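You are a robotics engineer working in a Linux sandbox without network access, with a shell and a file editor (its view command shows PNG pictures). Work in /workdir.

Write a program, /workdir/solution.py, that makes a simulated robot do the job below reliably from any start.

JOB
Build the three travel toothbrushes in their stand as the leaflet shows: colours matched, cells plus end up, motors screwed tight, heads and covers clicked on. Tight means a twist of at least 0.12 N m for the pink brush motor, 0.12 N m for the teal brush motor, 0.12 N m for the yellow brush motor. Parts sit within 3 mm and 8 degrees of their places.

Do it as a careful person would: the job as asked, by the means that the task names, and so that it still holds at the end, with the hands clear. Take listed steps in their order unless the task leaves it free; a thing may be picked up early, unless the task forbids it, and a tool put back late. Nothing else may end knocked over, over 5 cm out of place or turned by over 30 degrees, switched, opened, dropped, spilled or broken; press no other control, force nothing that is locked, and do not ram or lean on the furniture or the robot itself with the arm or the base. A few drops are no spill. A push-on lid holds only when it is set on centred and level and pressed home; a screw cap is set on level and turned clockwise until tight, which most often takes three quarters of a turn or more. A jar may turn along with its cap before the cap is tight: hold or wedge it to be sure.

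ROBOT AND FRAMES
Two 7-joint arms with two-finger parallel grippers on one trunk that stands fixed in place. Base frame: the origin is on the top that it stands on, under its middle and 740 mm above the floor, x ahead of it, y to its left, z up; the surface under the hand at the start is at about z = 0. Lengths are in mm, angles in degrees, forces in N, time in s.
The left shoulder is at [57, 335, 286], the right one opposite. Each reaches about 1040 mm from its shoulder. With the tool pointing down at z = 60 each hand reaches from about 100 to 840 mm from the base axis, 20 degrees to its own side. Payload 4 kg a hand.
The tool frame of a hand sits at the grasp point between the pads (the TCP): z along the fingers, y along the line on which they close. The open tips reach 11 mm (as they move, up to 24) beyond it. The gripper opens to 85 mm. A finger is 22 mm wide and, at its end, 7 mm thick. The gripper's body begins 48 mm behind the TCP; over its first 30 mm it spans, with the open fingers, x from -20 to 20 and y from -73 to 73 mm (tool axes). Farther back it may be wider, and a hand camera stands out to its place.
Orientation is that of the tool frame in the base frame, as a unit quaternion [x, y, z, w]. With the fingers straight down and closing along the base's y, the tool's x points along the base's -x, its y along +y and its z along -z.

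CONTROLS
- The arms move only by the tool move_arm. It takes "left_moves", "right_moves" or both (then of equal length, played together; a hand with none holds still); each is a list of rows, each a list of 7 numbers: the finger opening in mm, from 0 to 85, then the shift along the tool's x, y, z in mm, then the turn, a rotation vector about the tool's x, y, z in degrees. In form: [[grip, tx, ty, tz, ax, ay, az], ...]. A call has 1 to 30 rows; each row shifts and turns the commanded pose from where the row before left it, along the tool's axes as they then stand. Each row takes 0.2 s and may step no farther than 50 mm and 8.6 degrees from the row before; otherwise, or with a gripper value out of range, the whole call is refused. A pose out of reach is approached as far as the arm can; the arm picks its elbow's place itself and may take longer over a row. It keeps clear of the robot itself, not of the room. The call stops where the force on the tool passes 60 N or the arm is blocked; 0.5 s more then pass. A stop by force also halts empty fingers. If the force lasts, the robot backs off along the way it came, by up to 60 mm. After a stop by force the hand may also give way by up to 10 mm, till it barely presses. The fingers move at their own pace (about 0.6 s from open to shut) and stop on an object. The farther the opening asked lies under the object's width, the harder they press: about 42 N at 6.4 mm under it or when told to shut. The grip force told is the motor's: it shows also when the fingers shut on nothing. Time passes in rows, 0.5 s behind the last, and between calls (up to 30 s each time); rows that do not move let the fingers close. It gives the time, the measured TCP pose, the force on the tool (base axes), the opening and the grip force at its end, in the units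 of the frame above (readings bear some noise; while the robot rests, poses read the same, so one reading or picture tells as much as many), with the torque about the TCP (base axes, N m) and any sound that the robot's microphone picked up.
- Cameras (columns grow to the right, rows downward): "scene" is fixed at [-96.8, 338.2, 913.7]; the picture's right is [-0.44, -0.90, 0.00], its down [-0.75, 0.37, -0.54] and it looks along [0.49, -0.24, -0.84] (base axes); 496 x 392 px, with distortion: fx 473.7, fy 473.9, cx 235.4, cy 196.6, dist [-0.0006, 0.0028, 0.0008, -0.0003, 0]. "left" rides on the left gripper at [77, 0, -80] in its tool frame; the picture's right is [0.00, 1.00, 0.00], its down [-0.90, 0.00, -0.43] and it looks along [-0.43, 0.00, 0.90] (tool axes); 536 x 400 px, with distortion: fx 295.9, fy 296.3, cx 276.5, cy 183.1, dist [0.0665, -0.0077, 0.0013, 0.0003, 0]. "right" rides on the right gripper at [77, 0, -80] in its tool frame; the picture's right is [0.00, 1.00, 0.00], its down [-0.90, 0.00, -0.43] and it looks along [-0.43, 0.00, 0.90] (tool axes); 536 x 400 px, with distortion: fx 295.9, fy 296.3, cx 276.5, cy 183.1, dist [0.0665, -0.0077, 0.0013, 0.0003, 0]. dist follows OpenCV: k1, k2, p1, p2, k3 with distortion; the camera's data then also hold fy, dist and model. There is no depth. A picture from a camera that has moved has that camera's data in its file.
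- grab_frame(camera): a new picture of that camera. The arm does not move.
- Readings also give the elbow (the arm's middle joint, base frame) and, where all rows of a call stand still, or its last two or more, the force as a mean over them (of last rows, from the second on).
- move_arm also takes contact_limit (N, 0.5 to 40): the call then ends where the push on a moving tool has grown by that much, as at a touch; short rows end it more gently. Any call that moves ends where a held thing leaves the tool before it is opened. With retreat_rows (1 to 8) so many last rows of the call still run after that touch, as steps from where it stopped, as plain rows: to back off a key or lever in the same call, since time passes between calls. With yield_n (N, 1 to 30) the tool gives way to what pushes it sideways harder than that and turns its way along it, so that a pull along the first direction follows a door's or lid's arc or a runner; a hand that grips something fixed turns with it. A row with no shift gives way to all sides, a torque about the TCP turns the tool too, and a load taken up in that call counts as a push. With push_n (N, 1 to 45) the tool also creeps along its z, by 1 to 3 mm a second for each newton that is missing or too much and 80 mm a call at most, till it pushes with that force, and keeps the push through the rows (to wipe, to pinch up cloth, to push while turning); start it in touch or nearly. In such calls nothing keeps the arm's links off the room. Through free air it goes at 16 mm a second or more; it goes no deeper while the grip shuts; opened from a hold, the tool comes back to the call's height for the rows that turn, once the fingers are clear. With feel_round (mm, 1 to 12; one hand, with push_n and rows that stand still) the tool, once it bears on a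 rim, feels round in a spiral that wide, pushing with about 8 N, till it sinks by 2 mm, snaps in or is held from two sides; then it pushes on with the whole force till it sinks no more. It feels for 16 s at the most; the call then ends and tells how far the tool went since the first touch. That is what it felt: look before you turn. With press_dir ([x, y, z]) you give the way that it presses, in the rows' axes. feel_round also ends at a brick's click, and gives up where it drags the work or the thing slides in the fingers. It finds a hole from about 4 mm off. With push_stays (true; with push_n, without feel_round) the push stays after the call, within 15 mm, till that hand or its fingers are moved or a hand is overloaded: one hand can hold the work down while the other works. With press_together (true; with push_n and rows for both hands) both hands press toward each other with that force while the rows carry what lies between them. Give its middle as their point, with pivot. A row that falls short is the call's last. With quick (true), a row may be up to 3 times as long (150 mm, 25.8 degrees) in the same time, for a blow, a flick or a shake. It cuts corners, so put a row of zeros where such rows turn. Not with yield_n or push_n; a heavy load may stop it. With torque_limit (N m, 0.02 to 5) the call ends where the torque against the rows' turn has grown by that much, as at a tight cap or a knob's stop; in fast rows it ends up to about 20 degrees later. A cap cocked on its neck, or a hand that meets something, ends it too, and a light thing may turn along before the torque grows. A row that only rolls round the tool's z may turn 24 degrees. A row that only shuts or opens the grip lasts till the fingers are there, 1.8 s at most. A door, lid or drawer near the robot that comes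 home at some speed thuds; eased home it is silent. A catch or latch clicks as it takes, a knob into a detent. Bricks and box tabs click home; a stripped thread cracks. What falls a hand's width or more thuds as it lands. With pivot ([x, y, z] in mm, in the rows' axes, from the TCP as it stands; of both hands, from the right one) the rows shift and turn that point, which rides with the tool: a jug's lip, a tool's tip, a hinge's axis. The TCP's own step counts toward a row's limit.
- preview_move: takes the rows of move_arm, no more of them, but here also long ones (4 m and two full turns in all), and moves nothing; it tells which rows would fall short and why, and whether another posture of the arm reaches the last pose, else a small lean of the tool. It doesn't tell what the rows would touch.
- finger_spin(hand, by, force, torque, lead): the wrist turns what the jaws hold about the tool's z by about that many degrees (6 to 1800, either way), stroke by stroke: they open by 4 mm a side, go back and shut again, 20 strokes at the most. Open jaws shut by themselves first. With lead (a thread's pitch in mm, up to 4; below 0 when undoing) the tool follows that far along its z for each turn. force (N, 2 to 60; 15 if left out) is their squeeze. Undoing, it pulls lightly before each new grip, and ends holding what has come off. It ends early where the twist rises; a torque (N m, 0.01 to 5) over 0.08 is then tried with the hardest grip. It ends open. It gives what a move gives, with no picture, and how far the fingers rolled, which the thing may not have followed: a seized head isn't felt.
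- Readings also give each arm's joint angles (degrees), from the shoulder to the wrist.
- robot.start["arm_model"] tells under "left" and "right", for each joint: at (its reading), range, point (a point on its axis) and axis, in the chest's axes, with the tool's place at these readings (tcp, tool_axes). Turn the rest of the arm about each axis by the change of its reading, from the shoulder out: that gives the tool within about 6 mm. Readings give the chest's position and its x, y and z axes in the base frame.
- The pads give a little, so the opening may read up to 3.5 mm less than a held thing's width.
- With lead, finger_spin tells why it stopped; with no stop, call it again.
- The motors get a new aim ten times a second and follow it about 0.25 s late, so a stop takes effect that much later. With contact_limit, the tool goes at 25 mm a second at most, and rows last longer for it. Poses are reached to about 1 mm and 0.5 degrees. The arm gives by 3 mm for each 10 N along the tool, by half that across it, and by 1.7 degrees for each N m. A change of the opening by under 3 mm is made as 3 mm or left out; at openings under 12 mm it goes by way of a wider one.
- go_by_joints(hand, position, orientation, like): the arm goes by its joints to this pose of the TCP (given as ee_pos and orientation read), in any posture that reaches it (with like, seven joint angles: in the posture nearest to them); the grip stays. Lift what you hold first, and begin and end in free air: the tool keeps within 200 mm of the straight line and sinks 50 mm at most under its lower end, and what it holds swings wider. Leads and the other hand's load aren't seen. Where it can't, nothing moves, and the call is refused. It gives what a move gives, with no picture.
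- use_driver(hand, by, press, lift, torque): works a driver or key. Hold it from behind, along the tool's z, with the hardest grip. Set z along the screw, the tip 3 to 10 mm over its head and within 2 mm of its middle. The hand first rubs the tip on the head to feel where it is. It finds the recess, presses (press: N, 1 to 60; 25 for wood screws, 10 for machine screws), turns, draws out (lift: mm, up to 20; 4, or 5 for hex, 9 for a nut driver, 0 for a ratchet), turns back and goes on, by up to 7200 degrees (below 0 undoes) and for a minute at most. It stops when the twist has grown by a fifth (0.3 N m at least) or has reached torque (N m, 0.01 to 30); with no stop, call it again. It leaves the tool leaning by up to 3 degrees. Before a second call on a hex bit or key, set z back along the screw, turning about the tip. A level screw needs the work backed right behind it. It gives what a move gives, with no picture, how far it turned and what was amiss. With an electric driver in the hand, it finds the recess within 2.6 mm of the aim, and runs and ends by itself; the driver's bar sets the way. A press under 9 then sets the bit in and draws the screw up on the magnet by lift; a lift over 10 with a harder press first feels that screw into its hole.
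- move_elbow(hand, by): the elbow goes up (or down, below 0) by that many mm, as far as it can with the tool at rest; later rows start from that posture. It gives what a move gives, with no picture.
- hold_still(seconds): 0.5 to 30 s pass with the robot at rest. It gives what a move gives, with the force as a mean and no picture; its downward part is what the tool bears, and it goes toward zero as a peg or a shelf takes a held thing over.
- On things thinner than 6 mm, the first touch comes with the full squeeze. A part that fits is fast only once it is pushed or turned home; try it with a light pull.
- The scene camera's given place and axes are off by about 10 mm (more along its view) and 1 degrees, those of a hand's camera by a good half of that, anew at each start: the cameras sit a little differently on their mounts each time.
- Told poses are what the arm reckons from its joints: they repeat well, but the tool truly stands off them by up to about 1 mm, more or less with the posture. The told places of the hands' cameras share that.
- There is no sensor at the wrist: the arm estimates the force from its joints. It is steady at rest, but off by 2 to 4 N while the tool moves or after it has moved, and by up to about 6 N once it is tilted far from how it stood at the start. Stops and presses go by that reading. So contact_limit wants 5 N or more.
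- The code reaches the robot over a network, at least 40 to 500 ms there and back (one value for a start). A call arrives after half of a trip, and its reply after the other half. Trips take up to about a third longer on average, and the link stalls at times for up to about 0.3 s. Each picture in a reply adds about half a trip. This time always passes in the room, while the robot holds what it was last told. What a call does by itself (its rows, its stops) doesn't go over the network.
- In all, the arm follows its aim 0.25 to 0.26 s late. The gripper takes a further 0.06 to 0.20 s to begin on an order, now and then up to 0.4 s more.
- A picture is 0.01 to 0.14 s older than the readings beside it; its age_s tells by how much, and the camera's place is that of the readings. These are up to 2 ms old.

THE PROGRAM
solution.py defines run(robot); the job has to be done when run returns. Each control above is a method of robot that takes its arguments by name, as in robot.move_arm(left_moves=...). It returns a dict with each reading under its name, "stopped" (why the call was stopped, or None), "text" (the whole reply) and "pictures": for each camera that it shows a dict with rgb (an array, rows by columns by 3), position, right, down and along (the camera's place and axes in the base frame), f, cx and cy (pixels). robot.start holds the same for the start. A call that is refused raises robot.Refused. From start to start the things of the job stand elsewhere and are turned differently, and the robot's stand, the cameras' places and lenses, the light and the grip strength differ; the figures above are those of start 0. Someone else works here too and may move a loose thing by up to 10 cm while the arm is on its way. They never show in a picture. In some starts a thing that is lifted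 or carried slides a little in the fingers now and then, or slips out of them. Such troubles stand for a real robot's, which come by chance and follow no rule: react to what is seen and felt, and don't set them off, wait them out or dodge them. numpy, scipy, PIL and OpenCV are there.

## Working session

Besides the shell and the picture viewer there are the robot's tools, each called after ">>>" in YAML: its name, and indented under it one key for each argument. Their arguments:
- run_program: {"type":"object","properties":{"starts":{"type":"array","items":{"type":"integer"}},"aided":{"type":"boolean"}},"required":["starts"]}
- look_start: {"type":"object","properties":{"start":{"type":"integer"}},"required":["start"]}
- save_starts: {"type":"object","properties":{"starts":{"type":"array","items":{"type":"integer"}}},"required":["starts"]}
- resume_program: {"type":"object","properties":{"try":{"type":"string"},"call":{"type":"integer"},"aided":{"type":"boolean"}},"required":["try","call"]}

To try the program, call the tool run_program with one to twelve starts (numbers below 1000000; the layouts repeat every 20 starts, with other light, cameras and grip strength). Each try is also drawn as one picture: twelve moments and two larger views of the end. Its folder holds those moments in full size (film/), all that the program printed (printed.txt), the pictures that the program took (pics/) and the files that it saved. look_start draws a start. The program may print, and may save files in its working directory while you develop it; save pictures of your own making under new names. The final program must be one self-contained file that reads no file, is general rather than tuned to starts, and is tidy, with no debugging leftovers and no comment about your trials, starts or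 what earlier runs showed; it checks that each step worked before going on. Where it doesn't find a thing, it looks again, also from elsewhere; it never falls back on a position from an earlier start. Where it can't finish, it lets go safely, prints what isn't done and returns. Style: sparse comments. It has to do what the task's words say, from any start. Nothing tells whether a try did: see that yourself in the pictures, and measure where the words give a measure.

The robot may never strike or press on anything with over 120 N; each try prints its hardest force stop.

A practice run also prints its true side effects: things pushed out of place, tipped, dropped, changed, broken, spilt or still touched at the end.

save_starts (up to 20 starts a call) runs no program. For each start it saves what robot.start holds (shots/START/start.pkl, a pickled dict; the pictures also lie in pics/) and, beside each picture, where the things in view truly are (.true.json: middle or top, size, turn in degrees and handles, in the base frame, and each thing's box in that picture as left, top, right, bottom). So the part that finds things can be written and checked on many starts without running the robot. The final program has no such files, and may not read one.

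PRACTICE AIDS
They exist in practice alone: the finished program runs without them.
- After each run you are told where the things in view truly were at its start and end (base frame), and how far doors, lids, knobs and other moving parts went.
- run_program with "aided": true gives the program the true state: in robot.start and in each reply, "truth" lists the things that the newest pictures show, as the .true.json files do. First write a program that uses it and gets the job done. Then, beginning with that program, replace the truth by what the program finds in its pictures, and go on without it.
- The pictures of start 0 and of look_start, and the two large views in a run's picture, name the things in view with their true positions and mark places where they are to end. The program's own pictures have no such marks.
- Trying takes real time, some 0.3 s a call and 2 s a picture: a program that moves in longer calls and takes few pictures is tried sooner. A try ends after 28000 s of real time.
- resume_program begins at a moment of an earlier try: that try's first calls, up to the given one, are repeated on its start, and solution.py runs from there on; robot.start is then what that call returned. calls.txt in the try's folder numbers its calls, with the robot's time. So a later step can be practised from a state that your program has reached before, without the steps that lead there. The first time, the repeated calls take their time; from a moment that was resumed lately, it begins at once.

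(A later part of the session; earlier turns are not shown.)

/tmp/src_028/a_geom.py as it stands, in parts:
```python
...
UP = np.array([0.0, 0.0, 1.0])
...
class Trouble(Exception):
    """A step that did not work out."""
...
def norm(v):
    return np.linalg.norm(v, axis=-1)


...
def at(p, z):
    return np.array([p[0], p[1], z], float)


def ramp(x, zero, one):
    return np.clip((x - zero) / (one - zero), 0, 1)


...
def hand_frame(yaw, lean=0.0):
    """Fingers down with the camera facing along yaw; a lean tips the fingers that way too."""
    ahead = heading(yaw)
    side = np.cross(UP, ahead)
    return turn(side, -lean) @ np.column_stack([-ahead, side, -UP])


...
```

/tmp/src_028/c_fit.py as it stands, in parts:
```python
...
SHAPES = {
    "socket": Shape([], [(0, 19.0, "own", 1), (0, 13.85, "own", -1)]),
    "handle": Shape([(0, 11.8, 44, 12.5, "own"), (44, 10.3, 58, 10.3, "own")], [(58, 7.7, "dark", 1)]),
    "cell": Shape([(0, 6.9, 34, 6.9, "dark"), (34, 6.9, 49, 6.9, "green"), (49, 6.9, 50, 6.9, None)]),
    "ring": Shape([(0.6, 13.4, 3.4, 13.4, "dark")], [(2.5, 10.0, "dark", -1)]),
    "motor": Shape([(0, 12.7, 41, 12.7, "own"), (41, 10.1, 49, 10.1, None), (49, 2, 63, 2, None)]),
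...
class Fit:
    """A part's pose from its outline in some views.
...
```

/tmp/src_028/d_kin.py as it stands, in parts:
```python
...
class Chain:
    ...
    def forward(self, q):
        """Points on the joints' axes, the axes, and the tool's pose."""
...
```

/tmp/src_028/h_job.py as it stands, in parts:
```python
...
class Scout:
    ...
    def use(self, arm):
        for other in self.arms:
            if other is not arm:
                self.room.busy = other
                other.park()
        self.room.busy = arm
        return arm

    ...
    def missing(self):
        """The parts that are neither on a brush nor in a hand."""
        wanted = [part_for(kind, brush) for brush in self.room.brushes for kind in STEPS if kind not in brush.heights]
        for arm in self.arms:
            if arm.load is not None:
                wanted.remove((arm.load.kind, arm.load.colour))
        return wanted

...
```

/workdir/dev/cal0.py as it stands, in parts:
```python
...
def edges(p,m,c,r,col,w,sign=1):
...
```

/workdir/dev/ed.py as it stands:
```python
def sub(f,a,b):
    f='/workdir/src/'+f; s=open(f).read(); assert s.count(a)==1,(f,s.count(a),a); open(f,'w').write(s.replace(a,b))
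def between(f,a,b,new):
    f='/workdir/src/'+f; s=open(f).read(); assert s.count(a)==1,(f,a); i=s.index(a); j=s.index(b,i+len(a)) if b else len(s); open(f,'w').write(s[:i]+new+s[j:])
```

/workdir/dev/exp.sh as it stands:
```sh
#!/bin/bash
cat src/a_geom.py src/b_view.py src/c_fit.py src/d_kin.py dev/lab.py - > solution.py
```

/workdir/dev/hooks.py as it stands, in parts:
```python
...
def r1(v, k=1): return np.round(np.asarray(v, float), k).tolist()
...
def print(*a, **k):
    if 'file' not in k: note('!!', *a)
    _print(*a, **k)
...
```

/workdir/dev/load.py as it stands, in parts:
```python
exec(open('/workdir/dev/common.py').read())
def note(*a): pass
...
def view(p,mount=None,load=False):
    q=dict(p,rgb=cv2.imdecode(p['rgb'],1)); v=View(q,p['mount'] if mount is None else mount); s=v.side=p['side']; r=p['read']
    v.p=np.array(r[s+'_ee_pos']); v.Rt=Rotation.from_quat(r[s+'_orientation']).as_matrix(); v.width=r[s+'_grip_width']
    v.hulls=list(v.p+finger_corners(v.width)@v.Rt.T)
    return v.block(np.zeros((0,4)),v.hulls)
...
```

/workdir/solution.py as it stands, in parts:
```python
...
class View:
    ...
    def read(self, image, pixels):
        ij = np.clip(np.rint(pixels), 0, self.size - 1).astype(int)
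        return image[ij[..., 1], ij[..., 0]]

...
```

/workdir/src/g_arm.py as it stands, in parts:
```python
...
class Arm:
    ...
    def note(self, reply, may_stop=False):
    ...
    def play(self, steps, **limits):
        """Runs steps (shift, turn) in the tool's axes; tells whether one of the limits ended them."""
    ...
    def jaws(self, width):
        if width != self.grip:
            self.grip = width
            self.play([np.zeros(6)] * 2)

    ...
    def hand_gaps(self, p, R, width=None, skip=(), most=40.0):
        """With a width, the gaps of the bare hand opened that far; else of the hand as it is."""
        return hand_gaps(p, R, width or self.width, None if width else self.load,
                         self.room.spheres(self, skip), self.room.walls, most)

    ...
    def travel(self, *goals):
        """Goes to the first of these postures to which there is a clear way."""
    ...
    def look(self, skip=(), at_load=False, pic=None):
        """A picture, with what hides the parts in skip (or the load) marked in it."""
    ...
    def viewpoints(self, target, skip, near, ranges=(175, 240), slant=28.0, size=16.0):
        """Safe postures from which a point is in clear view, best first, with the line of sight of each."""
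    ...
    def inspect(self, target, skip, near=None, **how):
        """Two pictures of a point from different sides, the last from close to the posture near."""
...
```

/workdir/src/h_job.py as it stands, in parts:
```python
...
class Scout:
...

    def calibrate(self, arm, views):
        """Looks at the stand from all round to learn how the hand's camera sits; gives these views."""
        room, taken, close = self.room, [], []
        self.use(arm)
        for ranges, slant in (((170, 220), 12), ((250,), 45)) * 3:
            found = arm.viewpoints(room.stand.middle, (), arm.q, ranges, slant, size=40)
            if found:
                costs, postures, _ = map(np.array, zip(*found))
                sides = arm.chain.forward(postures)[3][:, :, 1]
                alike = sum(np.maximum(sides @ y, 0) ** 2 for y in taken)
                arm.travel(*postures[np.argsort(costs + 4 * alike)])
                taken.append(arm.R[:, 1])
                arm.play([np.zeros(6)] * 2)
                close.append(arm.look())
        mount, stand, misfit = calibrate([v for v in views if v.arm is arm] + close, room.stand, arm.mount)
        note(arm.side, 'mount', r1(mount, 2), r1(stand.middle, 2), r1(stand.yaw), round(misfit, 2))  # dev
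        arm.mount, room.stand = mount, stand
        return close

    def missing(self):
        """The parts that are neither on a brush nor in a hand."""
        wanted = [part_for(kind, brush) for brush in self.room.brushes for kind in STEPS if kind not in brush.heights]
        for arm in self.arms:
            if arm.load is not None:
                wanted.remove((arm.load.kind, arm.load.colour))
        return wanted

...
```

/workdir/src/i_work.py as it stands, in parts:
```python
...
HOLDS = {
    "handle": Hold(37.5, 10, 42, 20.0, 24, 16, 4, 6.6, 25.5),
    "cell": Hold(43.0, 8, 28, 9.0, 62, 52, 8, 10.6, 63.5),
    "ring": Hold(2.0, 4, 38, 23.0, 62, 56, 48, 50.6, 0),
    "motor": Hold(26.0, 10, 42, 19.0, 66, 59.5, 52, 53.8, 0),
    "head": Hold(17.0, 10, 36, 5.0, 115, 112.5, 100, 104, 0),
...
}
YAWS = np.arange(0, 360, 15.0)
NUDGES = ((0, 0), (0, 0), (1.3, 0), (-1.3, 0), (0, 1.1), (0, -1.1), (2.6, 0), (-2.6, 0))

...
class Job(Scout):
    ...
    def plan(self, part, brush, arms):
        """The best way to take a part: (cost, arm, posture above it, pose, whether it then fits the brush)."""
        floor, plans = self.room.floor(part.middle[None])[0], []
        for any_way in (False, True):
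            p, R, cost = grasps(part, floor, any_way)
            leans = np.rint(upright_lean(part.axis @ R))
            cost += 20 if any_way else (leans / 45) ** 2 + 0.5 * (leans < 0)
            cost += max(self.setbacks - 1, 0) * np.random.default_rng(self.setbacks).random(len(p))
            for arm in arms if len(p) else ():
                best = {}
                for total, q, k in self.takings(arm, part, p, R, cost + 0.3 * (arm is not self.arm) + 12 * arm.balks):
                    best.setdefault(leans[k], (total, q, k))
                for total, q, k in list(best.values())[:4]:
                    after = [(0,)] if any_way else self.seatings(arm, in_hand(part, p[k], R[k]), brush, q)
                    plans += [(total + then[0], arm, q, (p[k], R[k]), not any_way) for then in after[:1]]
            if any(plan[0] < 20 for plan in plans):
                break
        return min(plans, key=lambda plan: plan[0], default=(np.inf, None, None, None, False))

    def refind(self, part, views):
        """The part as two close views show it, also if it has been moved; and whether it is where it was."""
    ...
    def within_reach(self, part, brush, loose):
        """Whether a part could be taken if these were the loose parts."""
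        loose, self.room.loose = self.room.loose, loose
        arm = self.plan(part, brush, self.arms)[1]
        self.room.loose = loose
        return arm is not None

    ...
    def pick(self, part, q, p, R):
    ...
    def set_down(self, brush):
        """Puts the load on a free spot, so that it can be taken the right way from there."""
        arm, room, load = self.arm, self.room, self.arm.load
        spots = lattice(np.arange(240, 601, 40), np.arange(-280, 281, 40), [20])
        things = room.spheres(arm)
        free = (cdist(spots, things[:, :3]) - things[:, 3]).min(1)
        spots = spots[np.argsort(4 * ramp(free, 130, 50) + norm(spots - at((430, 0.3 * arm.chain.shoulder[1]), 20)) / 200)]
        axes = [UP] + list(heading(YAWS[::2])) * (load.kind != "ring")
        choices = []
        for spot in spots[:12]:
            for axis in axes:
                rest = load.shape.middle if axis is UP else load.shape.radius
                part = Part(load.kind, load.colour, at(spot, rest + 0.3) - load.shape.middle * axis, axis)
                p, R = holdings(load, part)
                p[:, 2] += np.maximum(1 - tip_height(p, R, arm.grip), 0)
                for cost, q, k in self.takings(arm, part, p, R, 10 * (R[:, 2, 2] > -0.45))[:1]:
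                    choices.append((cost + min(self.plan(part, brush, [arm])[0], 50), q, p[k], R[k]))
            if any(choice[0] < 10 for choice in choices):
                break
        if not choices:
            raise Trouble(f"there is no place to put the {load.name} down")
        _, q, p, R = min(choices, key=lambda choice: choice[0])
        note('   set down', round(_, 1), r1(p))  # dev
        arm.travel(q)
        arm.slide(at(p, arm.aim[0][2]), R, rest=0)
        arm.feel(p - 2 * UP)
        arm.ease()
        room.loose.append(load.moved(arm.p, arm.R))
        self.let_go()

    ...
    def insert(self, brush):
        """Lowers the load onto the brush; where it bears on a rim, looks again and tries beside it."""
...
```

View /workdir/runs/029_start125/film.png

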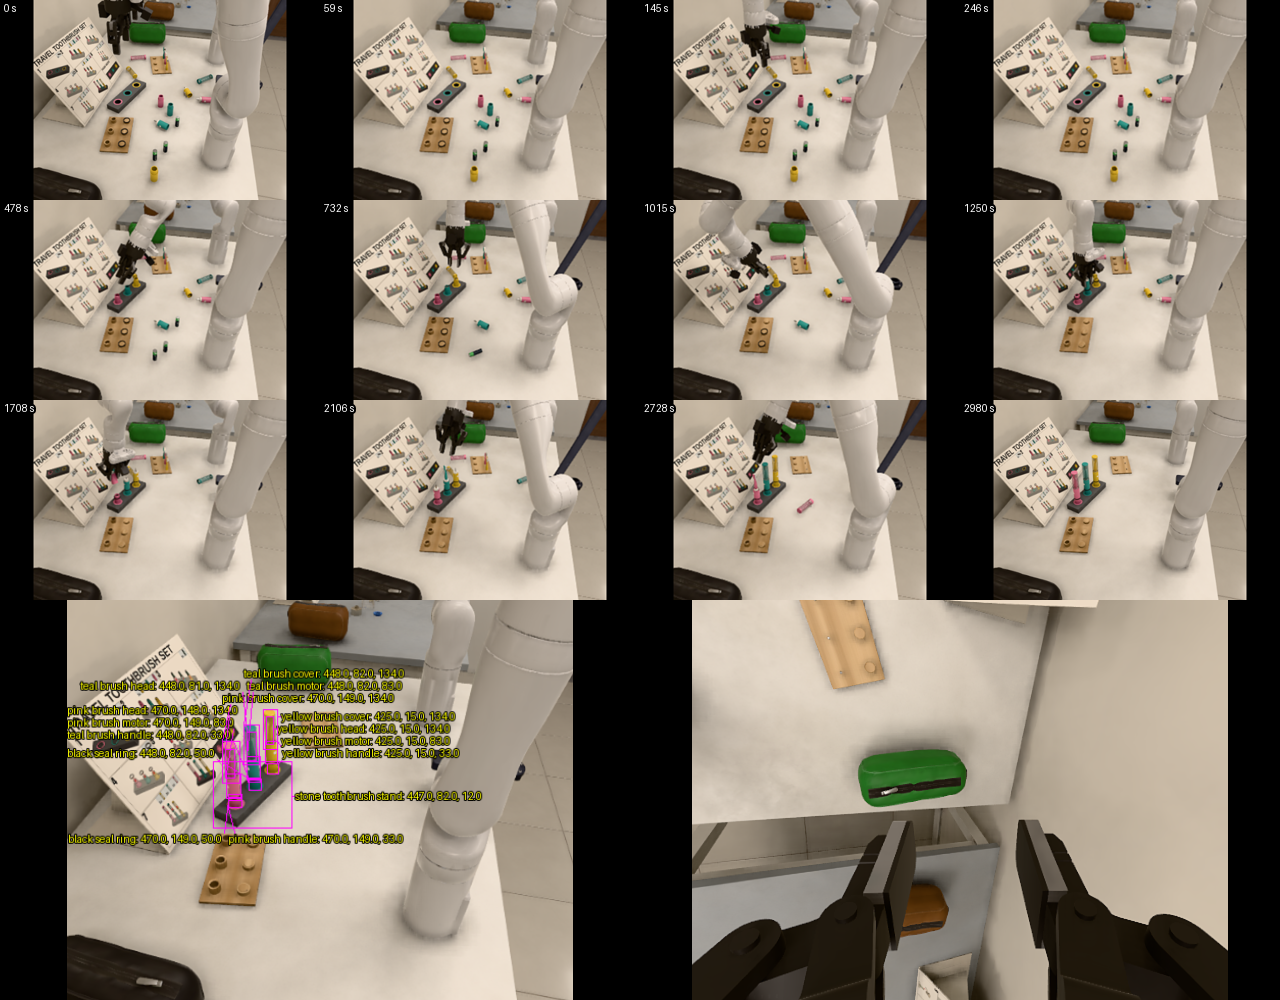

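```bash
cd /workdir && grep -B8 -A14 "isn't between" runs/029_start120/log.txt | cut -c1-170; echo; grep -B6 -A14 "isn't between" runs/029_start109/log.txt | cut -c1-170; echo;  grep -B6 -A12 "has slid" runs/029_start125/log.txt runs/029_start110/log.txt -h | cut -c1-170
```

```text
[1814|100|1061]    refind yellow cover [54.8, -150.8, 13.7] [-0.99, 0.14, 0.02] 0.78 0.79
[1823|101|1066]    at grasp [0.1, -0.1, -0.2] 0.6 0.74 lean -103.8
[1824|101|1067]    width 25.5 17.2
[1827|105|1070]    set down 4.0 [440.0, 236.6, 27.0]
[1854|105|1076]    felt [439.1, 236.0, 27.7] [1.0, 0.6, -0.2] [-1.0, -1.8, 8.4]
[1858|105|1079]   plan yellow cover left 3.7 True
[1874|106|1085]    refind yellow cover [441.8, 240.5, 12.5] [-0.0, 1.0, -0.01] 0.9 0.78
[1886|106|1093]    at grasp [0.0, 0.0, 0.0] 0.0 0.02 lean 60.8
[1886|106|1093] !! yellow brush, cover: the yellow cover isn't between the fingers
[1886|106|1093] 
[1902|107|1103]    measure yellow brush [509.9, 69.0, 176.7] [0.3, -0.0] 0.94 349
[1902|107|1103]    gauge cover 84.9 0.31 168
[1902|107|1103]    TRUE [('cell', [1.0, -0.0], 8.0, 0, -61.0), ('ring', [0.9, -0.0], 48.0, 0, -163.0), ('handle', [1.0, -1.0], 4.0, 0, 122.0)]
[1902|107|1103]   plan yellow cover left 3.4 True
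[1913|107|1110]    refind yellow cover [440.7, 238.7, 15.5] [0.03, 1.0, -0.05] 0.09 0.06
[1913|109|1110]   plan yellow cover left 20.5 False
[1926|109|1116]    refind yellow cover [416.1, 176.0, 12.7] [0.12, 0.99, -0.02] 0.93 0.77
[1926|110|1116]   plan yellow cover left 3.2 True
[1939|110|1122]    refind yellow cover [416.3, 176.2, 12.6] [0.12, 0.99, -0.02] 0.91 0.76
[1948|110|1127]    at grasp [0.3, -1.0, -0.2] 0.78 0.77 lean 61.0
[1950|110|1128]    width 25.2 18.5
[1968|111|1138]    measure yellow brush [510.6, 69.0, 168.6] [0.7, 0.1] 0.85 289
[1974|111|1142]    load [-0.1, 0.1, -0.1, -0.0, -1.5, 0.0, 0.2] amount 0.18 match 0.81 0.73 94 width 25.2

[1953|102|1014]    TRUE [('cell', [0.7, 0.8], 8.0, 0, 37.0), ('ring', [0.7, 0.7], 48.0, 0, -142.0), ('handle', [0.7, 0.8], 4.0, 0, -177.0)]
[1953|102|1014] checkpoint 1014
[1953|102|1014] == cover teal brush
[1953|103|1014]   plan teal cover right 3.4 True
[1973|103|1022]    refind teal cover [172.9, 70.8, 13.9] [0.74, 0.68, 0.02] 0.69 0.65
[1984|104|1027]    at grasp [0.0, 0.0, 0.0] 0.0 0.0 lean 43.7
[1984|104|1027] !! teal brush, cover: the teal cover isn't between the fingers
[1984|104|1027] 
[2002|104|1037]    measure teal brush [406.4, 33.5, 176.4] [0.4, 0.2] 0.81 364
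[2002|104|1037]    gauge cover 92.6 0.14 168
[2002|104|1037]    TRUE [('handle', [1.5, 0.0], 4.0, 0, 115.0), ('cell', [1.5, 1.0], 8.0, 0, -101.0), ('ring', [0.4, -0.0], 48.0, 0, 172.0), ('motor', [1.2, -0.2], 52.0, 
[2002|105|1037]   plan teal cover right 3.1 True
[2019|105|1044]    refind teal cover [170.5, 64.7, 14.3] [0.66, 0.75, 0.02] 0.04 0.0
[2019|107|1044]   plan teal cover right 3.3 True
[2032|107|1050]    refind teal cover [115.6, 93.2, 12.7] [0.86, 0.5, -0.02] 0.76 0.64
[2045|107|1056]    at grasp [0.3, 0.3, -0.1] 0.56 0.65 lean 46.1
[2046|107|1057]    width 25.5 16.4
[2063|108|1068]    measure teal brush [406.6, 33.6, 168.0] [0.4, 0.4] 0.88 310
[2069|109|1072]    load [0.2, 0.0, -1.1, 0.0, -1.7, -0.0, -0.0] amount 0.22 match 0.6 0.67 94 width 25.5
[2071|109|1074]    TRUE load off (tool) [-1.0, 0.1, -0.9] tilt 1 vs 0.4
[2071|109|1074]    TRUE [('handle', [1.4, 0.3], 4.0, 0, 115.0), ('cell', [1.4, 1.3], 8.0, 0, -101.0), ('ring', [0.3, 0.2], 48.0, 0, 172.0), ('motor', [1.0, -0.0], 52.0, 0

[2107|100|1035]   plan yellow head left 0.7 True
[2124|100|1042]    refind yellow head [309.8, -164.5, 27.8] [-0.0, -0.0, 1.0] 1.0 0.52
[2138|101|1050]    at grasp [-0.3, -0.5, -0.0] 0.8 0.43 lean -0.1
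[2140|101|1051]    width 12.5 40.3
[2154|102|1061]    measure yellow brush [425.7, 14.7, 115.1] [0.3, -0.7] 0.85 288
[2157|102|1064]    load [2.2, 0.1, 3.3, 0.2, -11.5, 0.0, -0.0] amount 1.44 match 0.33 0.42 36 width 12.7
[2157|102|1064] !! yellow brush, head: the yellow head has slid in the fingers
[2157|102|1064] 
[2159|102|1065]    set down 1.0 [285.0, 118.6, 33.7]
[2191|103|1079]    measure yellow brush [425.4, 13.7, 168.8] [0.2, -0.7] 0.82 314
[2191|103|1079]    gauge head 100.0 0.04 72
[2191|103|1079]    TRUE [('cell', [0.0, -1.4], 8.0, 0, -129.0), ('ring', [-0.0, -1.2], 48.0, 0, -143.0), ('handle', [0.0, -0.4], 4.0, 0, 95.0)]
[2191|104|1079]   plan yellow head left 0.6 True
[2211|104|1088]    refind yellow head [279.9, 120.1, 19.7] [-0.0, -0.0, 1.0] 0.0 0.0
[2211|105|1088]   plan yellow head left 3.9 True
[2222|106|1094]    refind yellow head [307.9, 134.0, 6.3] [0.98, 0.19, -0.02] 0.98 0.69
[2233|106|1099]    at grasp [0.1, 0.2, 0.1] 0.93 0.66 lean 61.2
[2236|106|1100]    width 12.0 33.4
[2252|107|1110]    measure yellow brush [425.5, 14.4, 115.2] [0.2, -0.8] 0.82 306
--
[672|64|374]   plan cell right 1.4 True
[698|64|384]    refind cell [187.7, 322.7, 24.6] [0.0, -0.01, 1.0] 0.91 0.88
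[707|65|391]    at grasp [0.7, 0.0, -0.0] 0.89 0.87 lean 15.0
[709|65|392]    width 14.0 21.9
[730|66|404]    measure pink brush [251.7, 73.3, 61.4] [0.6, -0.6] 0.99 251
[733|66|407]    load [1.9, 0.4, 5.7, -0.2, 0.2, 0.0, -0.0] amount 1.57 match 0.72 0.77 88 width 14.0
[733|66|407] !! pink brush, cell: the cell has slid in the fingers
[733|66|407] 
[735|66|409]    set down 0.5 [524.2, -280.7, 64.8]
[748|66|414]    felt [524.0, -280.5, 65.1] [0.2, 0.0, 0.0] [-1.4, 1.1, 4.5]
[762|67|423]    measure pink brush [251.8, 73.2, 61.3] [0.7, -0.7] 1.0 250
[762|67|423]    cell [0.0, 0.02] 0
[762|67|423]    TRUE [('handle', [0.6, -0.5], 4.0, 0, -146.0)]
[762|68|423]   plan cell right 0.4 True
[779|68|432]    refind cell [519.6, -279.5, 24.3] [0.0, 0.0, 1.0] 0.96 0.89
[785|69|436]    at grasp [0.4, -0.1, 0.0] 0.97 0.87 lean -0.1
[787|69|437]    width 14.0 21.3
[807|70|449]    measure pink brush [251.9, 73.3, 61.5] [0.8, -0.6] 0.96 250
[811|70|453]    load [-0.6, 0.1, 0.7, -0.1, 0.2, -0.0, -0.0] amount 0.1 match 0.71 0.8 86 width 14.0
```

```bash
cd /workdir && ls -d runs/*_start7 runs/*_start27 runs/*_start47 shots/7 shots/27 shots/47 2>/dev/null; ls shots/7/pics shots/27/pics 2>/dev/null
```

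```text
runs/020_start7
runs/026_start7
shots/27
shots/47
shots/7
shots/27/pics:
000_left.json
000_left.png
000_left.true.json
000_right.json
000_right.png
000_right.true.json
000_scene.json
000_scene.png
000_scene.true.json

shots/7/pics:
000_left.json
000_left.png
000_left.true.json
000_right.json
000_right.png
000_right.true.json
000_scene.json
000_scene.png
000_scene.true.json
```

```bash
cd /workdir && python3 -c "
import cv2,numpy as np
ims=[cv2.imread(f'shots/27/pics/000_{c}.png') for c in ('scene','left','right')]
ims=[cv2.resize(i,(640,490)) for i in ims]
cv2.imwrite('/tmp/l7.png',np.vstack([np.hstack(ims[:2]),np.hstack([ims[2],cv2.resize(cv2.imread('shots/7/pics/000_scene.png'),(640,490))])]))
"; cat shots/27/pics/000_scene.true.json | python3 -c "
import json,sys
d=json.load(sys.stdin)
d=d if isinstance(d,list) else d.get('things',d)
for t in d: print(t['name'],t.get('centre'),t.get('tilt'))"; cat runs/026_start7/printed.txt; head -20 runs/026_start7/log.txt
```

```text
stone toothbrush stand [412.0, 9.0, 12.0] 0
pink brush handle [347.0, 85.0, 29.0] 0
battery cell [845.0, -69.0, 25.0] 0
black seal ring [726.0, 49.0, 18.0] 36
teal brush handle [486.0, 181.0, 29.0] 0
battery cell [675.0, -83.0, 7.0] 90
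black seal ring [666.0, 42.0, 19.0] 4
black seal ring [608.0, 38.0, 19.0] 4
pink brush motor [288.0, 213.0, 13.0] 90
pink brush head [162.0, 58.0, 42.0] 0
pink brush cover [9.0, 119.0, 13.0] 90
teal brush motor [464.0, 103.0, 13.0] 90
teal brush head [104.0, 56.0, 42.0] 0
yellow brush motor [307.0, 149.0, 13.0] 90
yellow brush head [220.0, 60.0, 42.0] 0
yellow brush cover [60.0, 216.0, 13.0] 90
Traceback (most recent call last):
  File "solution.py", line 1987, in dev_run
    if not state: job.prepare(); job.checkpoint()
                  ~~~~~~~~~~~^^
  File "solution.py", line 1431, in prepare
    raise Trouble("the stand or the leaflet isn't to be seen")
<run_path>.Trouble: the stand or the leaflet isn't to be seen

[94|6|46] furnish 0.8 False
[194|16|93] furnish 0.83 False
[279|29|137] furnish 0.84 False
[279|29|137] !! Traceback (most recent call last):
  File "solution.py", line 1987, in dev_run
    if not state: job.prepare(); job.checkpoint()
                  ~~~~~~~~~~~^^
  File "solution.py", line 1431, in prepare
    raise Trouble("the stand or the leaflet isn't to be seen")
<run_path>.Trouble: the stand or the leaflet isn't to be seen

[297|29|138] memory 408
```

View /tmp/l7.png

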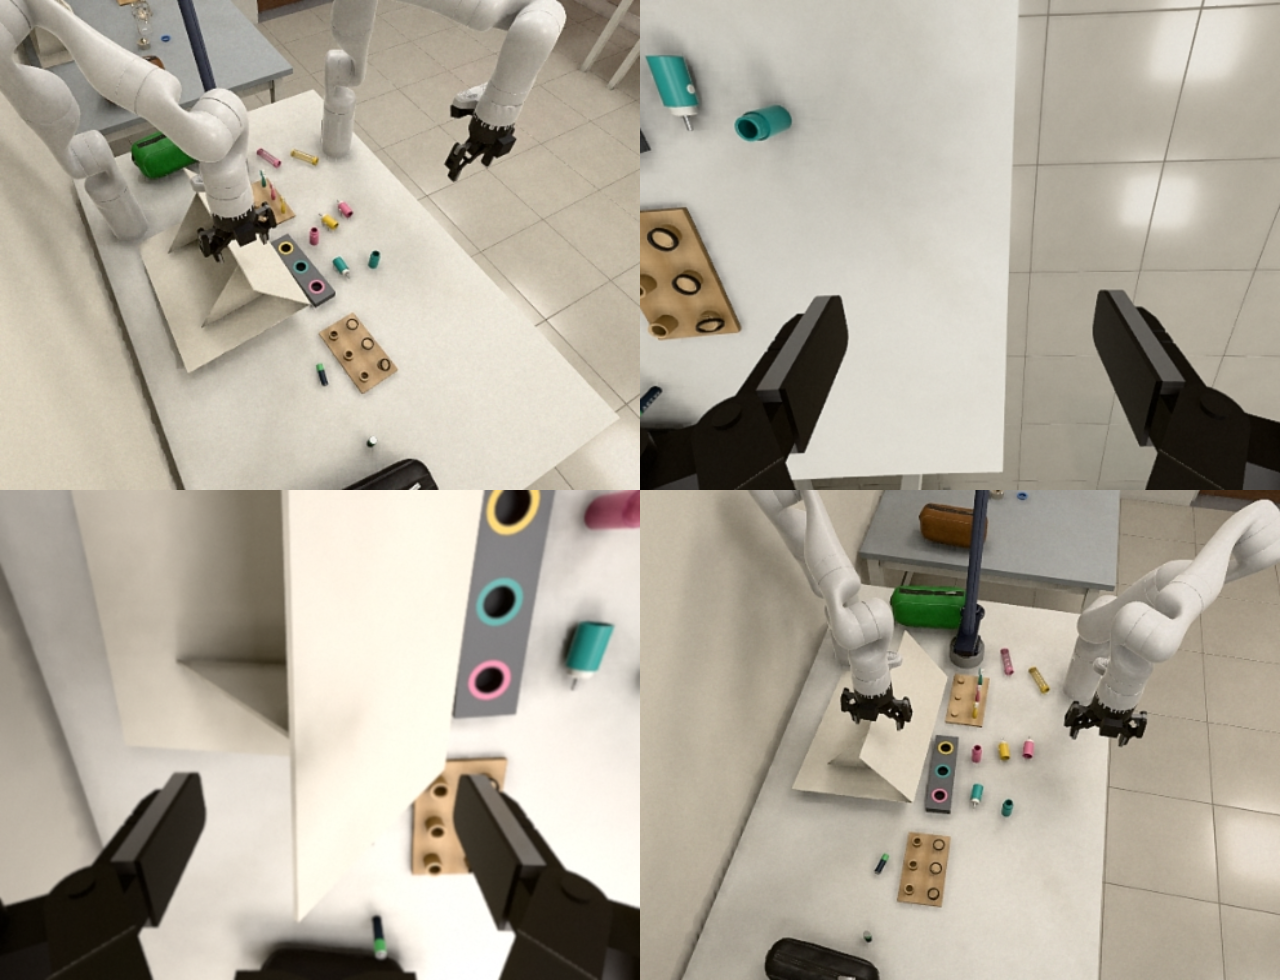

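```bash
cd /workdir && for s in 120 125 124 103 109 110 111 112 113; do grep -E "stroke|== motor" runs/029_start$s/log.txt | awk '/==/{printf "\n"} /stroke/{printf "%s/%s  ", $(NF-4), $NF}'; done; echo; grep -E "stroke" runs/029_start120/log.txt | head -7
```

```text
0.8/0.01  1.0/0.1  0.8/0.15  0.9/0.05  0.4/0.08  0.0/0.18  
1.0/0.08  1.1/0.02  1.0/0.12  0.9/0.09  0.3/-0.03  0.1/0.04  
1.1/0.15  0.8/0.15  0.9/0.27  1.2/0.11  0.1/0.21  -0.1/0.28  
0.8/0.02  0.9/0.09  1.2/0.05  0.9/0.13  0.3/0.08  -0.1/0.03  
1.1/0.07  1.0/0.06  1.0/0.03  1.0/0.01  0.1/0.1  0.1/0.12  
0.6/0.07  0.3/0.05  0.5/-0.01  0.5/0.11  0.5/0.02  0.3/-0.02  0.5/0.01  0.5/-0.01  0.3/0.07  0.1/0.01  0.1/0.16  0.1/0.08  
1.3/-0.28  1.3/-0.19  1.3/-0.25  1.5/-0.1  2.2/-0.07  0.8/-0.03  
1.4/-0.2  1.0/-0.08  1.2/-0.21  1.3/-0.22  0.5/-0.15  1.9/0.03  
1.3/-0.19  1.0/-0.18  1.4/-0.16  1.2/-0.26  0.3/-0.21  0.7/-0.12  
1.5/0.18  1.4/0.15  1.1/0.08  1.2/0.09  0.5/0.19  0.6/0.14  
1.2/0.06  1.7/0.14  1.3/0.17  1.4/0.18  0.6/0.07  0.8/0.11  
1.0/0.07  1.2/-0.03  1.2/-0.1  0.9/-0.09  1.4/0.04  0.6/0.01  
1.2/0.03  1.0/0.04  1.0/0.09  1.1/0.11  0.3/0.13  0.5/0.08  
0.4/0.16  0.9/0.06  0.4/0.06  1.0/0.07  -0.1/0.09  -0.3/0.33  
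1.0/0.19  1.1/0.23  1.0/0.03  1.5/0.1  0.6/-0.06  0.3/0.05  
1.1/-0.04  1.0/0.01  0.9/0.03  1.2/0.0  2.1/-0.02  0.8/-0.01  
1.3/0.01  1.0/0.05  1.3/0.02  1.1/0.09  0.4/-0.02  0.5/0.01  
1.3/-0.03  1.0/0.03  1.1/-0.07  1.3/0.07  0.5/-0.07  0.6/-0.2  
1.2/-0.1  1.3/0.01  0.9/-0.11  1.0/-0.01  1.5/0.03  0.3/-0.04  
1.1/-0.04  1.3/-0.04  1.3/-0.06  1.3/-0.06  0.4/-0.14  1.3/0.0  
1.7/-0.16  1.6/-0.06  1.4/-0.07  2.0/-0.13  1.0/0.01  0.4/0.12  
1.4/0.01  1.0/-0.03  1.3/0.04  1.1/0.06  1.2/0.04  2.1/-0.03  
1.5/0.03  1.2/-0.03  1.0/0.02  1.1/-0.05  0.4/0.04  0.5/0.03  
1.6/0.05  1.3/-0.03  1.2/0.04  1.2/-0.03  0.4/-0.02  0.5/0.01  
1.2/0.02  1.2/0.04  1.1/0.06  1.1/0.04  0.6/0.05  0.5/0.03  
1.2/0.0  1.6/0.0  1.0/-0.07  1.1/-0.01  0.4/0.04  0.6/-0.05  
1.4/-0.01  1.3/0.01  1.3/0.0  1.3/0.03  1.0/0.05  0.3/-0.06  
[876|68|514]    stroke [33.0, 35.0, -1.0, 101.0, 1.0, 44.0, 10.0] [4.0, 46.0, -50.0, 100.0, 42.0, 54.0, 154.0] links [183.8, 183.4] sunk 0.8 [-1.6, 1.0, 17.7] 0.01
[895|68|523]    stroke [32.0, 35.0, -2.0, 101.0, 2.0, 44.0, 10.0] [4.0, 46.0, -49.0, 100.0, 42.0, 54.0, 154.0] links [183.7, 182.4] sunk 1.0 [-1.5, 0.9, 15.2] 0.1
[915|68|533]    stroke [32.0, 35.0, -3.0, 101.0, 2.0, 44.0, 9.0] [3.0, 47.0, -51.0, 100.0, 43.0, 55.0, 153.0] links [183.8, 182.6] sunk 0.8 [0.8, -2.0, 17.7] 0.15
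[934|68|542]    stroke [32.0, 35.0, -3.0, 101.0, 2.0, 44.0, 9.0] [3.0, 46.0, -51.0, 100.0, 44.0, 55.0, 153.0] links [183.1, 182.3] sunk 0.9 [-0.9, 0.8, 20.5] 0.05
[955|69|552]    stroke [31.0, 35.0, -4.0, 102.0, 4.0, 43.0, 8.0] [3.0, 47.0, -52.0, 100.0, 44.0, 56.0, 152.0] links [183.2, 183.0] sunk 0.4 [-3.1, 1.2, 21.2] 0.08
[976|69|562]    stroke [31.0, 35.0, -4.0, 101.0, 3.0, 44.0, 8.0] [2.0, 48.0, -53.0, 100.0, 45.0, 56.0, 152.0] links [183.1, 182.5] sunk 0.0 [-1.4, 0.8, 19.9] 0.18
[1085|73|630]    stroke [31.0, 41.0, 1.0, 88.0, -1.0, 50.0, -44.0] [5.0, 50.0, -46.0, 87.0, 40.0, 60.0, 104.0] links [183.2, 182.1] sunk 1.0 [-2.7, -0.8, 20.7] 0.08
```

```bash
cd /workdir && cat src/d_kin.py; grep -h " mount " runs/029*/log.txt runs/028*/log.txt | awk '{print $NF}' | sort -n | tr '\n' ' '; cat > dev/final.sh <<'EOF'
#!/bin/bash
cd /workdir; cat src/[a-z]*.py | grep -v '# dev$' > solution.py; python3 -m py_compile solution.py
python3 - <<'PY'
import ast,collections,re
src=open('/workdir/solution.py').read(); t=ast.parse(src)
print(len(src.splitlines()),'lines; long:',[(i+1,len(l)) for i,l in enumerate(src.splitlines()) if len(l)>120])
loads=collections.Counter([n.id for n in ast.walk(t) if isinstance(n,ast.Name) and isinstance(n.ctx,ast.Load)]+[n.attr for n in ast.walk(t) if isinstance(n,ast.Attribute) and isinstance(n.ctx,ast.Load)])
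defs={n.name for n in ast.walk(t) if isinstance(n,(ast.FunctionDef,ast.ClassDef))}|{n.attr for n in ast.walk(t) if isinstance(n,ast.Attribute) and isinstance(n.ctx,ast.Store)}|{x.id for n in t.body if isinstance(n,ast.Assign) for x in ast.walk(n) if isinstance(x,ast.Name) and isinstance(x.ctx,ast.Store)}
print('unused:',sorted(d for d in defs if not loads[d] and not d.startswith('__')))
import builtins
glob={n.name for n in t.body if isinstance(n,(ast.FunctionDef,ast.ClassDef))}|{x.id for n in t.body if isinstance(n,ast.Assign) for x in ast.walk(n) if isinstance(x,ast.Name) and isinstance(x.ctx,ast.Store)}|{(a.asname or a.name) for n in t.body if isinstance(n,(ast.Import,ast.ImportFrom)) for a in n.names}|set(dir(builtins))
tops=[n for n in t.body if isinstance(n,ast.FunctionDef)]+[m for n in t.body if isinstance(n,ast.ClassDef) for m in n.body if isinstance(m,ast.FunctionDef)]
for f in tops:
    st={n.id for n in ast.walk(f) if isinstance(n,ast.Name) and isinstance(n.ctx,ast.Store)}|{a.arg for a in ast.walk(f) if isinstance(a,ast.arg)}|{n.name for n in ast.walk(f) if isinstance(n,(ast.FunctionDef,ast.ExceptHandler)) and n is not f and n.name}
    ld={n.id for n in ast.walk(f) if isinstance(n,ast.Name) and isinstance(n.ctx,ast.Load)}
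    if st-ld-{'_','self'}: print('  unused local',f.name,st-ld-{'_','self'})
    if ld-st-glob: print('  UNDEFINED',f.name,ld-st-glob)
PY
EOF
chmod +x dev/final.sh; dev/final.sh
```

```text
# ---------------------------------------------------------------- the arms' geometry

def spin(axis, degrees):
    """Rotation matrices about one axis for an array of angles."""
    a = np.radians(degrees)[..., None, None]
    k = np.cross(np.eye(3), axis)
    return np.eye(3) + np.sin(a) * k + (1 - np.cos(a)) * (k @ k)


def zyz(R, flip):
    """Euler angles about z, y, z; flip (1 or -1) is the sign of the middle one."""
    b = flip * np.arccos(np.clip(R[..., 2, 2], -1, 1))
    a = np.arctan2(flip * R[..., 1, 2], flip * R[..., 0, 2])
    c = np.arctan2(flip * R[..., 2, 1], -flip * R[..., 2, 0])
    return np.degrees(np.stack([a, b, c], -1))


class Chain:
    """Forward and inverse kinematics of one arm, for many postures at once."""

    def __init__(self, start, side):
        model = start["arm_model"][side]
        chest, origin = np.array(start["chest axes"]).T, np.array(start["chest position"])
        self.low, self.high = np.array(model["range"], float).T
        self.axes = unit(np.array(model["axis"]) @ chest.T)
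        self.points = np.array(model["point"]) @ chest.T + origin
        u, _, vt = np.linalg.svd(chest @ np.array(model["tool_axes"]).T)
        self.tcp, self.tool = chest @ model["tcp"] + origin, u @ vt
        points, axes, tcp, tool = self.forward(-np.array([model["at"]]))
        self.points, self.axes, self.tcp, self.tool = points[0], axes[0], tcp[0], tool[0]
        self.signs = np.sign([a[1 if k % 2 else 2] for k, a in enumerate(self.axes)])
        self.shoulder = at(self.points[0], self.points[1, 2])
        self.upper, self.fore = np.diff(self.points[1:6:2, 2])
        self.hand = self.tcp[2] - self.points[5, 2]

    def forward(self, q):
        """Points on the joints' axes, the axes, and the tool's pose."""
        R, shift = np.tile(np.eye(3), (len(q), 1, 1)), np.zeros((len(q), 3))
        points, axes = [], []
        for k in range(7):
            points.append(R @ self.points[k] + shift)
            axes.append(R @ self.axes[k])
            R = R @ spin(self.axes[k], q[:, k])
            shift = points[k] - R @ self.points[k]
        return np.stack(points, 1), np.stack(axes, 1), R @ self.tcp + shift, R @ self.tool

    def follow(self, q, p, R, rounds=3):
        """The nearest postures that bring the tool to these poses, and whether they do."""
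        for k in range(rounds + 1):
            points, axes, tcp, tool = self.forward(q)
            miss = np.concatenate([p - tcp, 300 * Rotation.from_matrix(R @ tool.transpose(0, 2, 1)).as_rotvec()], 1)
            if k == rounds:
                return q, norm(miss) < 1.0
            J = np.concatenate([np.cross(axes, tcp[:, None] - points), 300 * axes], 2)
            step = J @ np.linalg.solve(J.transpose(0, 2, 1) @ J + 25 * np.eye(6), miss[..., None])
            q = q + np.degrees(step[..., 0])

    def postures(self, p, R, swivels):
        """Postures for the poses, with the elbow swung from its highest by each swivel; and their poses' numbers."""
        wrist = p - self.hand * R[:, :, 2] - self.shoulder
        reach = norm(wrist)
        fold = (reach ** 2 - self.upper ** 2 - self.fore ** 2) / (2 * self.upper * self.fore)
        pose, swivel = [g.ravel() for g in np.meshgrid(np.nonzero((fold > -0.85) & (fold < 0.985))[0], swivels)]
        if not len(pose):
            return np.zeros((0, 7)), pose
        wrist, reach, bend = wrist[pose], reach[pose, None], np.degrees(np.arccos(fold[pose]))
        line = wrist / reach
        top = unit(UP - line * line[:, 2:])
        a = np.radians(swivel)[:, None]
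        out = np.cos(a) * top + np.sin(a) * np.cross(line, top)
        run = (reach ** 2 + self.upper ** 2 - self.fore ** 2) / (2 * reach)
        z = unit(run * line + np.sqrt(self.upper ** 2 - run ** 2) * out)
        y = self.signs[3] * unit(np.cross(z, line))
        upper = np.stack([np.cross(y, z), y, z], -1)
        fore = upper @ spin(self.axes[3], bend)
        rest = fore.transpose(0, 2, 1) @ R[pose] @ self.tool.T
        q = np.vstack([np.column_stack([zyz(upper, s), bend * self.signs[3], zyz(rest, w)])
                       for s, w in itertools.product((1, -1), repeat=2)]) * self.signs
        pose = np.tile(pose, 4)
        near = self.slack(q) > -4
        if not near.any():
            return q[near], pose[near]
        q, good = self.follow(q[near], p[pose[near]], R[pose[near]])
        good &= self.slack(q) > 0
        return q[good], pose[near][good]

    def slack(self, q):
        return np.minimum(q - self.low, self.high - q).min(-1)
0.37 0.39 0.4 0.42 0.42 0.45 0.49 0.49 0.5 0.51 0.53 0.54 0.55 0.56 0.57 0.58 0.58 0.58 0.59 0.59 0.62 0.62 0.63 0.64 0.64 0.67 0.74 0.75 0.78 0.83 0.84 0.87 0.88 0.97 1934 lines; long: [(348, 122), (558, 121), (641, 123), (1194, 134), (1357, 131), (1358, 125), (1427, 121), (1603, 127), (1655, 122), (1710, 123)]
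unused: []
  unused local calibrate {'misfit'}
  unused local fetch {'cost'}
```

```bash
cd /workdir && for n in 348 558 641 1194 1357 1358 1427 1603 1655 1710; do sed -n "${n}p" solution.py; done
```

```text
                    self.edges.append([view] + [a[found[-1]] for a in (points, pixels + gap[:, None] * normals, normals)])
    return np.concatenate([np.linspace(a, b, n + 1, axis=1)[:, 1:] for a, b, n in zip(joints, joints[1:], (9, 7, 3))], 1)
            fit = Fit([view], SHAPES["socket"], colour, guess, UP, (4, 4, 0.04 * norm(view.eye - guess), 0, 0, 0), reach=5)
                ways.append([start] + a + [np.clip(via + rng.normal(0, 12, 7), self.chain.low + 8, self.chain.high - 8)] + b + [goal])
                poses = [(n, (x, sign * y, 400 + up), hand_frame(sign * yaw + off, lean), abs(off) / 20 + up / 60 + abs(lean) / 15)
                         for n, (x, y, yaw) in enumerate(left) for off in (-20, 0, 20) for up in (0, 50) for lean in (0, 15)]
        room.boards = boards + [old for old in room.boards if all(norm(old.middle - new.middle) > 130 for new in boards)]
            (cost, taker, q, _, fits), part = min(((self.plan(p, brush, self.arms), p) for p in choice), key=lambda e: e[0][0])
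                clear = np.array([arm.hand_gaps(p + s * push, R, 1, [part])[0] for s in np.linspace(0, 1, 12)]).min(0) > 0
        spots = spots[np.argsort(4 * ramp(free, 130, 50) + norm(spots - at((430, 0.3 * arm.chain.shoulder[1]), 20)) / 200)]
```

```bash
cd /workdir && cat > /tmp/e3.py <<'EOF'
import sys; sys.path.insert(0,'/workdir/dev')
from ed import *
sub('c_fit.py', '''                    self.edges.append([view] + [a[found[-1]] for a in (points, pixels + gap[:, None] * normals, normals)])''',
'''                    edge = pixels + gap[:, None] * normals
                    self.edges.append([a[found[-1]] for a in (points, edge, normals)])''')
sub('e_body.py', '''    return np.concatenate([np.linspace(a, b, n + 1, axis=1)[:, 1:] for a, b, n in zip(joints, joints[1:], (9, 7, 3))], 1)''',
'''    links = zip(joints, joints[1:], (9, 7, 3))
    return np.concatenate([np.linspace(a, b, count + 1, axis=1)[:, 1:] for a, b, count in links], 1)''')
sub('f_find.py', '''            fit = Fit([view], SHAPES["socket"], colour, guess, UP, (4, 4, 0.04 * norm(view.eye - guess), 0, 0, 0), reach=5)
            if fit.match > 0.7 and fit.count > 100:
                seen += [(view, colour, points - fit.base, pixels, normals) for _, points, pixels, normals in fit.edges]''',
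'''            spread = (4, 4, 0.04 * norm(view.eye - guess), 0, 0, 0)
            fit = Fit([view], SHAPES["socket"], colour, guess, UP, spread, reach=5)
            if fit.match > 0.7 and fit.count > 100:
                seen += [(view, colour, points - fit.base, pixels, normals) for points, pixels, normals in fit.edges]''')
sub('g_arm.py', '''                ways.append([start] + a + [np.clip(via + rng.normal(0, 12, 7), self.chain.low + 8, self.chain.high - 8)] + b + [goal])''',
'''                via = np.clip(via + rng.normal(0, 12, 7), self.chain.low + 8, self.chain.high - 8)
                ways.append([start] + a + [via] + b + [goal])''')
sub('h_job.py', '''                poses = [(n, (x, sign * y, 400 + up), hand_frame(sign * yaw + off, lean), abs(off) / 20 + up / 60 + abs(lean) / 15)
                         for n, (x, y, yaw) in enumerate(left) for off in (-20, 0, 20) for up in (0, 50) for lean in (0, 15)]''',
'''                poses = [(n, (x, sign * y, 400 + up), hand_frame(sign * yaw + off, lean),
                          abs(off) / 20 + up / 60 + lean / 15)
                         for n, (x, y, yaw) in enumerate(left)
                         for off, up, lean in itertools.product((-20, 0, 20), (0, 50), (0, 15))]''')
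sub('h_job.py', '''        room.boards = boards + [old for old in room.boards if all(norm(old.middle - new.middle) > 130 for new in boards)]''',
'''        unseen = [old for old in room.boards if all(norm(old.middle - new.middle) > 130 for new in boards)]
        room.boards = boards + unseen''')
sub('i_work.py', '''            (cost, taker, q, _, fits), part = min(((self.plan(p, brush, self.arms), p) for p in choice), key=lambda e: e[0][0])
            note('  plan', part.name, taker and taker.side, round(cost, 1), fits)  # dev
            arm = self.use(taker or min(self.arms, key=lambda a: abs(norm(a.chain.shoulder - part.middle) - 550)))
            arm.jaws(HOLDS[part.kind].opening)
            part, still = self.refind(part, arm.inspect(part.middle, [part], near=q))
            if not still:
                continue
            _, _, q, pose, fits = self.plan(part, brush, [arm])
            if q is not None:
                self.pick(part, q, *pose)
                if fits and (part.kind, part.colour) == wanted:''',
'''            plan, part = min(((self.plan(p, brush, self.arms), p) for p in choice), key=lambda pair: pair[0].cost)
            note('  plan', part.name, plan.arm and plan.arm.side, round(plan.cost, 1), plan.fits)  # dev
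            arm = self.use(plan.arm or min(self.arms, key=lambda a: abs(norm(a.chain.shoulder - part.middle) - 550)))
            arm.jaws(HOLDS[part.kind].opening)
            part, still = self.refind(part, arm.inspect(part.middle, [part], near=plan.posture))
            if not still:
                continue
            plan = self.plan(part, brush, [arm])
            if plan.arm:
                self.pick(part, plan.posture, *plan.pose)
                if plan.fits and (part.kind, part.colour) == wanted:''')
sub('i_work.py', '''        """The best way to take a part: (cost, arm, posture above it, pose, whether it then fits the brush)."""
''', '''        """The best way for one of these arms to take a part."""
''')
sub('i_work.py', '''                    plans += [(total + then[0], arm, q, (p[k], R[k]), not any_way) for then in after[:1]]
            if any(plan[0] < 20 for plan in plans):
                break
        return min(plans, key=lambda plan: plan[0], default=(np.inf, None, None, None, False))''',
'''                    plans += [Plan(total + then[0], arm, q, (p[k], R[k]), not any_way) for then in after[:1]]
            if any(plan.cost < 20 for plan in plans):
                break
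        return min(plans, key=lambda plan: plan.cost, default=Plan(np.inf, None, None, None, False))''')
sub('i_work.py', '''YAWS = np.arange(0, 360, 15.0)
''', '''# How to take a part: the arm, its posture above the part, the hand's pose, and whether that hold fits the brush.
Plan = namedtuple("Plan", "cost arm posture pose fits")
YAWS = np.arange(0, 360, 15.0)
''')
sub('i_work.py', '''self.plan(part, brush, self.arms)[1]''', '''self.plan(part, brush, self.arms).arm''')
sub('i_work.py', '''min(self.plan(part, brush, [arm])[0], 50)''', '''min(self.plan(part, brush, [arm]).cost, 50)''')
sub('i_work.py', '''                clear = np.array([arm.hand_gaps(p + s * push, R, 1, [part])[0] for s in np.linspace(0, 1, 12)]).min(0) > 0''',
'''                clear = np.all([arm.hand_gaps(p + s * push, R, 1, [part])[0] > 0 for s in np.linspace(0, 1, 12)], 0)''')
sub('i_work.py', '''        spots = spots[np.argsort(4 * ramp(free, 130, 50) + norm(spots - at((430, 0.3 * arm.chain.shoulder[1]), 20)) / 200)]''',
'''        handy = at((430, 0.3 * arm.chain.shoulder[1]), 20)
        spots = spots[np.argsort(4 * ramp(free, 130, 50) + norm(spots - handy) / 200)]''')
between('h_job.py', '''    def calibrate(self, arm, views):''', '''    def missing(self):''', '''    def circle_stand(self, arm, taken):
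        """Pictures of the stand from all round, the hand turned otherwise than in those taken before."""
        views = []
        for ranges, slant in (((170, 220), 12), ((250,), 45)) * 3:
            found = arm.viewpoints(self.room.stand.middle, (), arm.q, ranges, slant, size=40)
            if found:
                costs, postures, _ = map(np.array, zip(*found))
                sides = arm.chain.forward(postures)[3][:, :, 1]
                alike = sum(np.maximum(sides @ view.told[:, 0], 0) ** 2 for view in taken + views)
                arm.travel(*postures[np.argsort(costs + 4 * alike)])
                arm.play([np.zeros(6)] * 2)
                views.append(arm.look())
        return views

    def calibrate(self, arm, views):
        """Learns from the stand how a hand's camera sits; gives the pictures taken for that."""
        room, own, close = self.room, [view for view in views if view.arm is arm], []
        self.use(arm)
        for _ in range(3):
            close += self.circle_stand(arm, close)
            arm.mount, room.stand, misfit = calibrate(own + close, room.stand, arm.mount)
            note(arm.side, 'mount', r1(arm.mount, 2), r1(room.stand.middle, 2), r1(room.stand.yaw), round(misfit, 2))  # dev
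            if misfit < 2:
                return close
        raise Trouble(f"the {arm.side} hand's pictures of the stand don't agree")

''')
EOF
python3 /tmp/e3.py && grep -n "edges" src/*.py dev/*.py | grep -v find_edges; dev/final.sh
```

```text
src/b_view.py:5:# Mixes of red, green and blue in which a colour's edges stand out.
src/c_fit.py:126:        self.moved, self.match, self.count, self.edges = np.zeros(7), 0.0, 0, []
src/c_fit.py:129:            rows, gaps, found, self.edges = [], [], [], []
src/c_fit.py:144:                    self.edges.append([a[found[-1]] for a in (points, edge, normals)])
src/f_find.py:59:                seen += [(view, colour, points - fit.base, pixels, normals) for points, pixels, normals in fit.edges]
dev/cal0.py:19:def edges(p,m,c,r,col,w,sign=1):
dev/cal0.py:38:            e,n,ok=edges(p,m,cen[c],r,c,w)
dev/cal0.py:50:    e2,n2,ok2=edges(p,m,cen[c],13,c,4,-1)
1951 lines; long: []
unused: []
```

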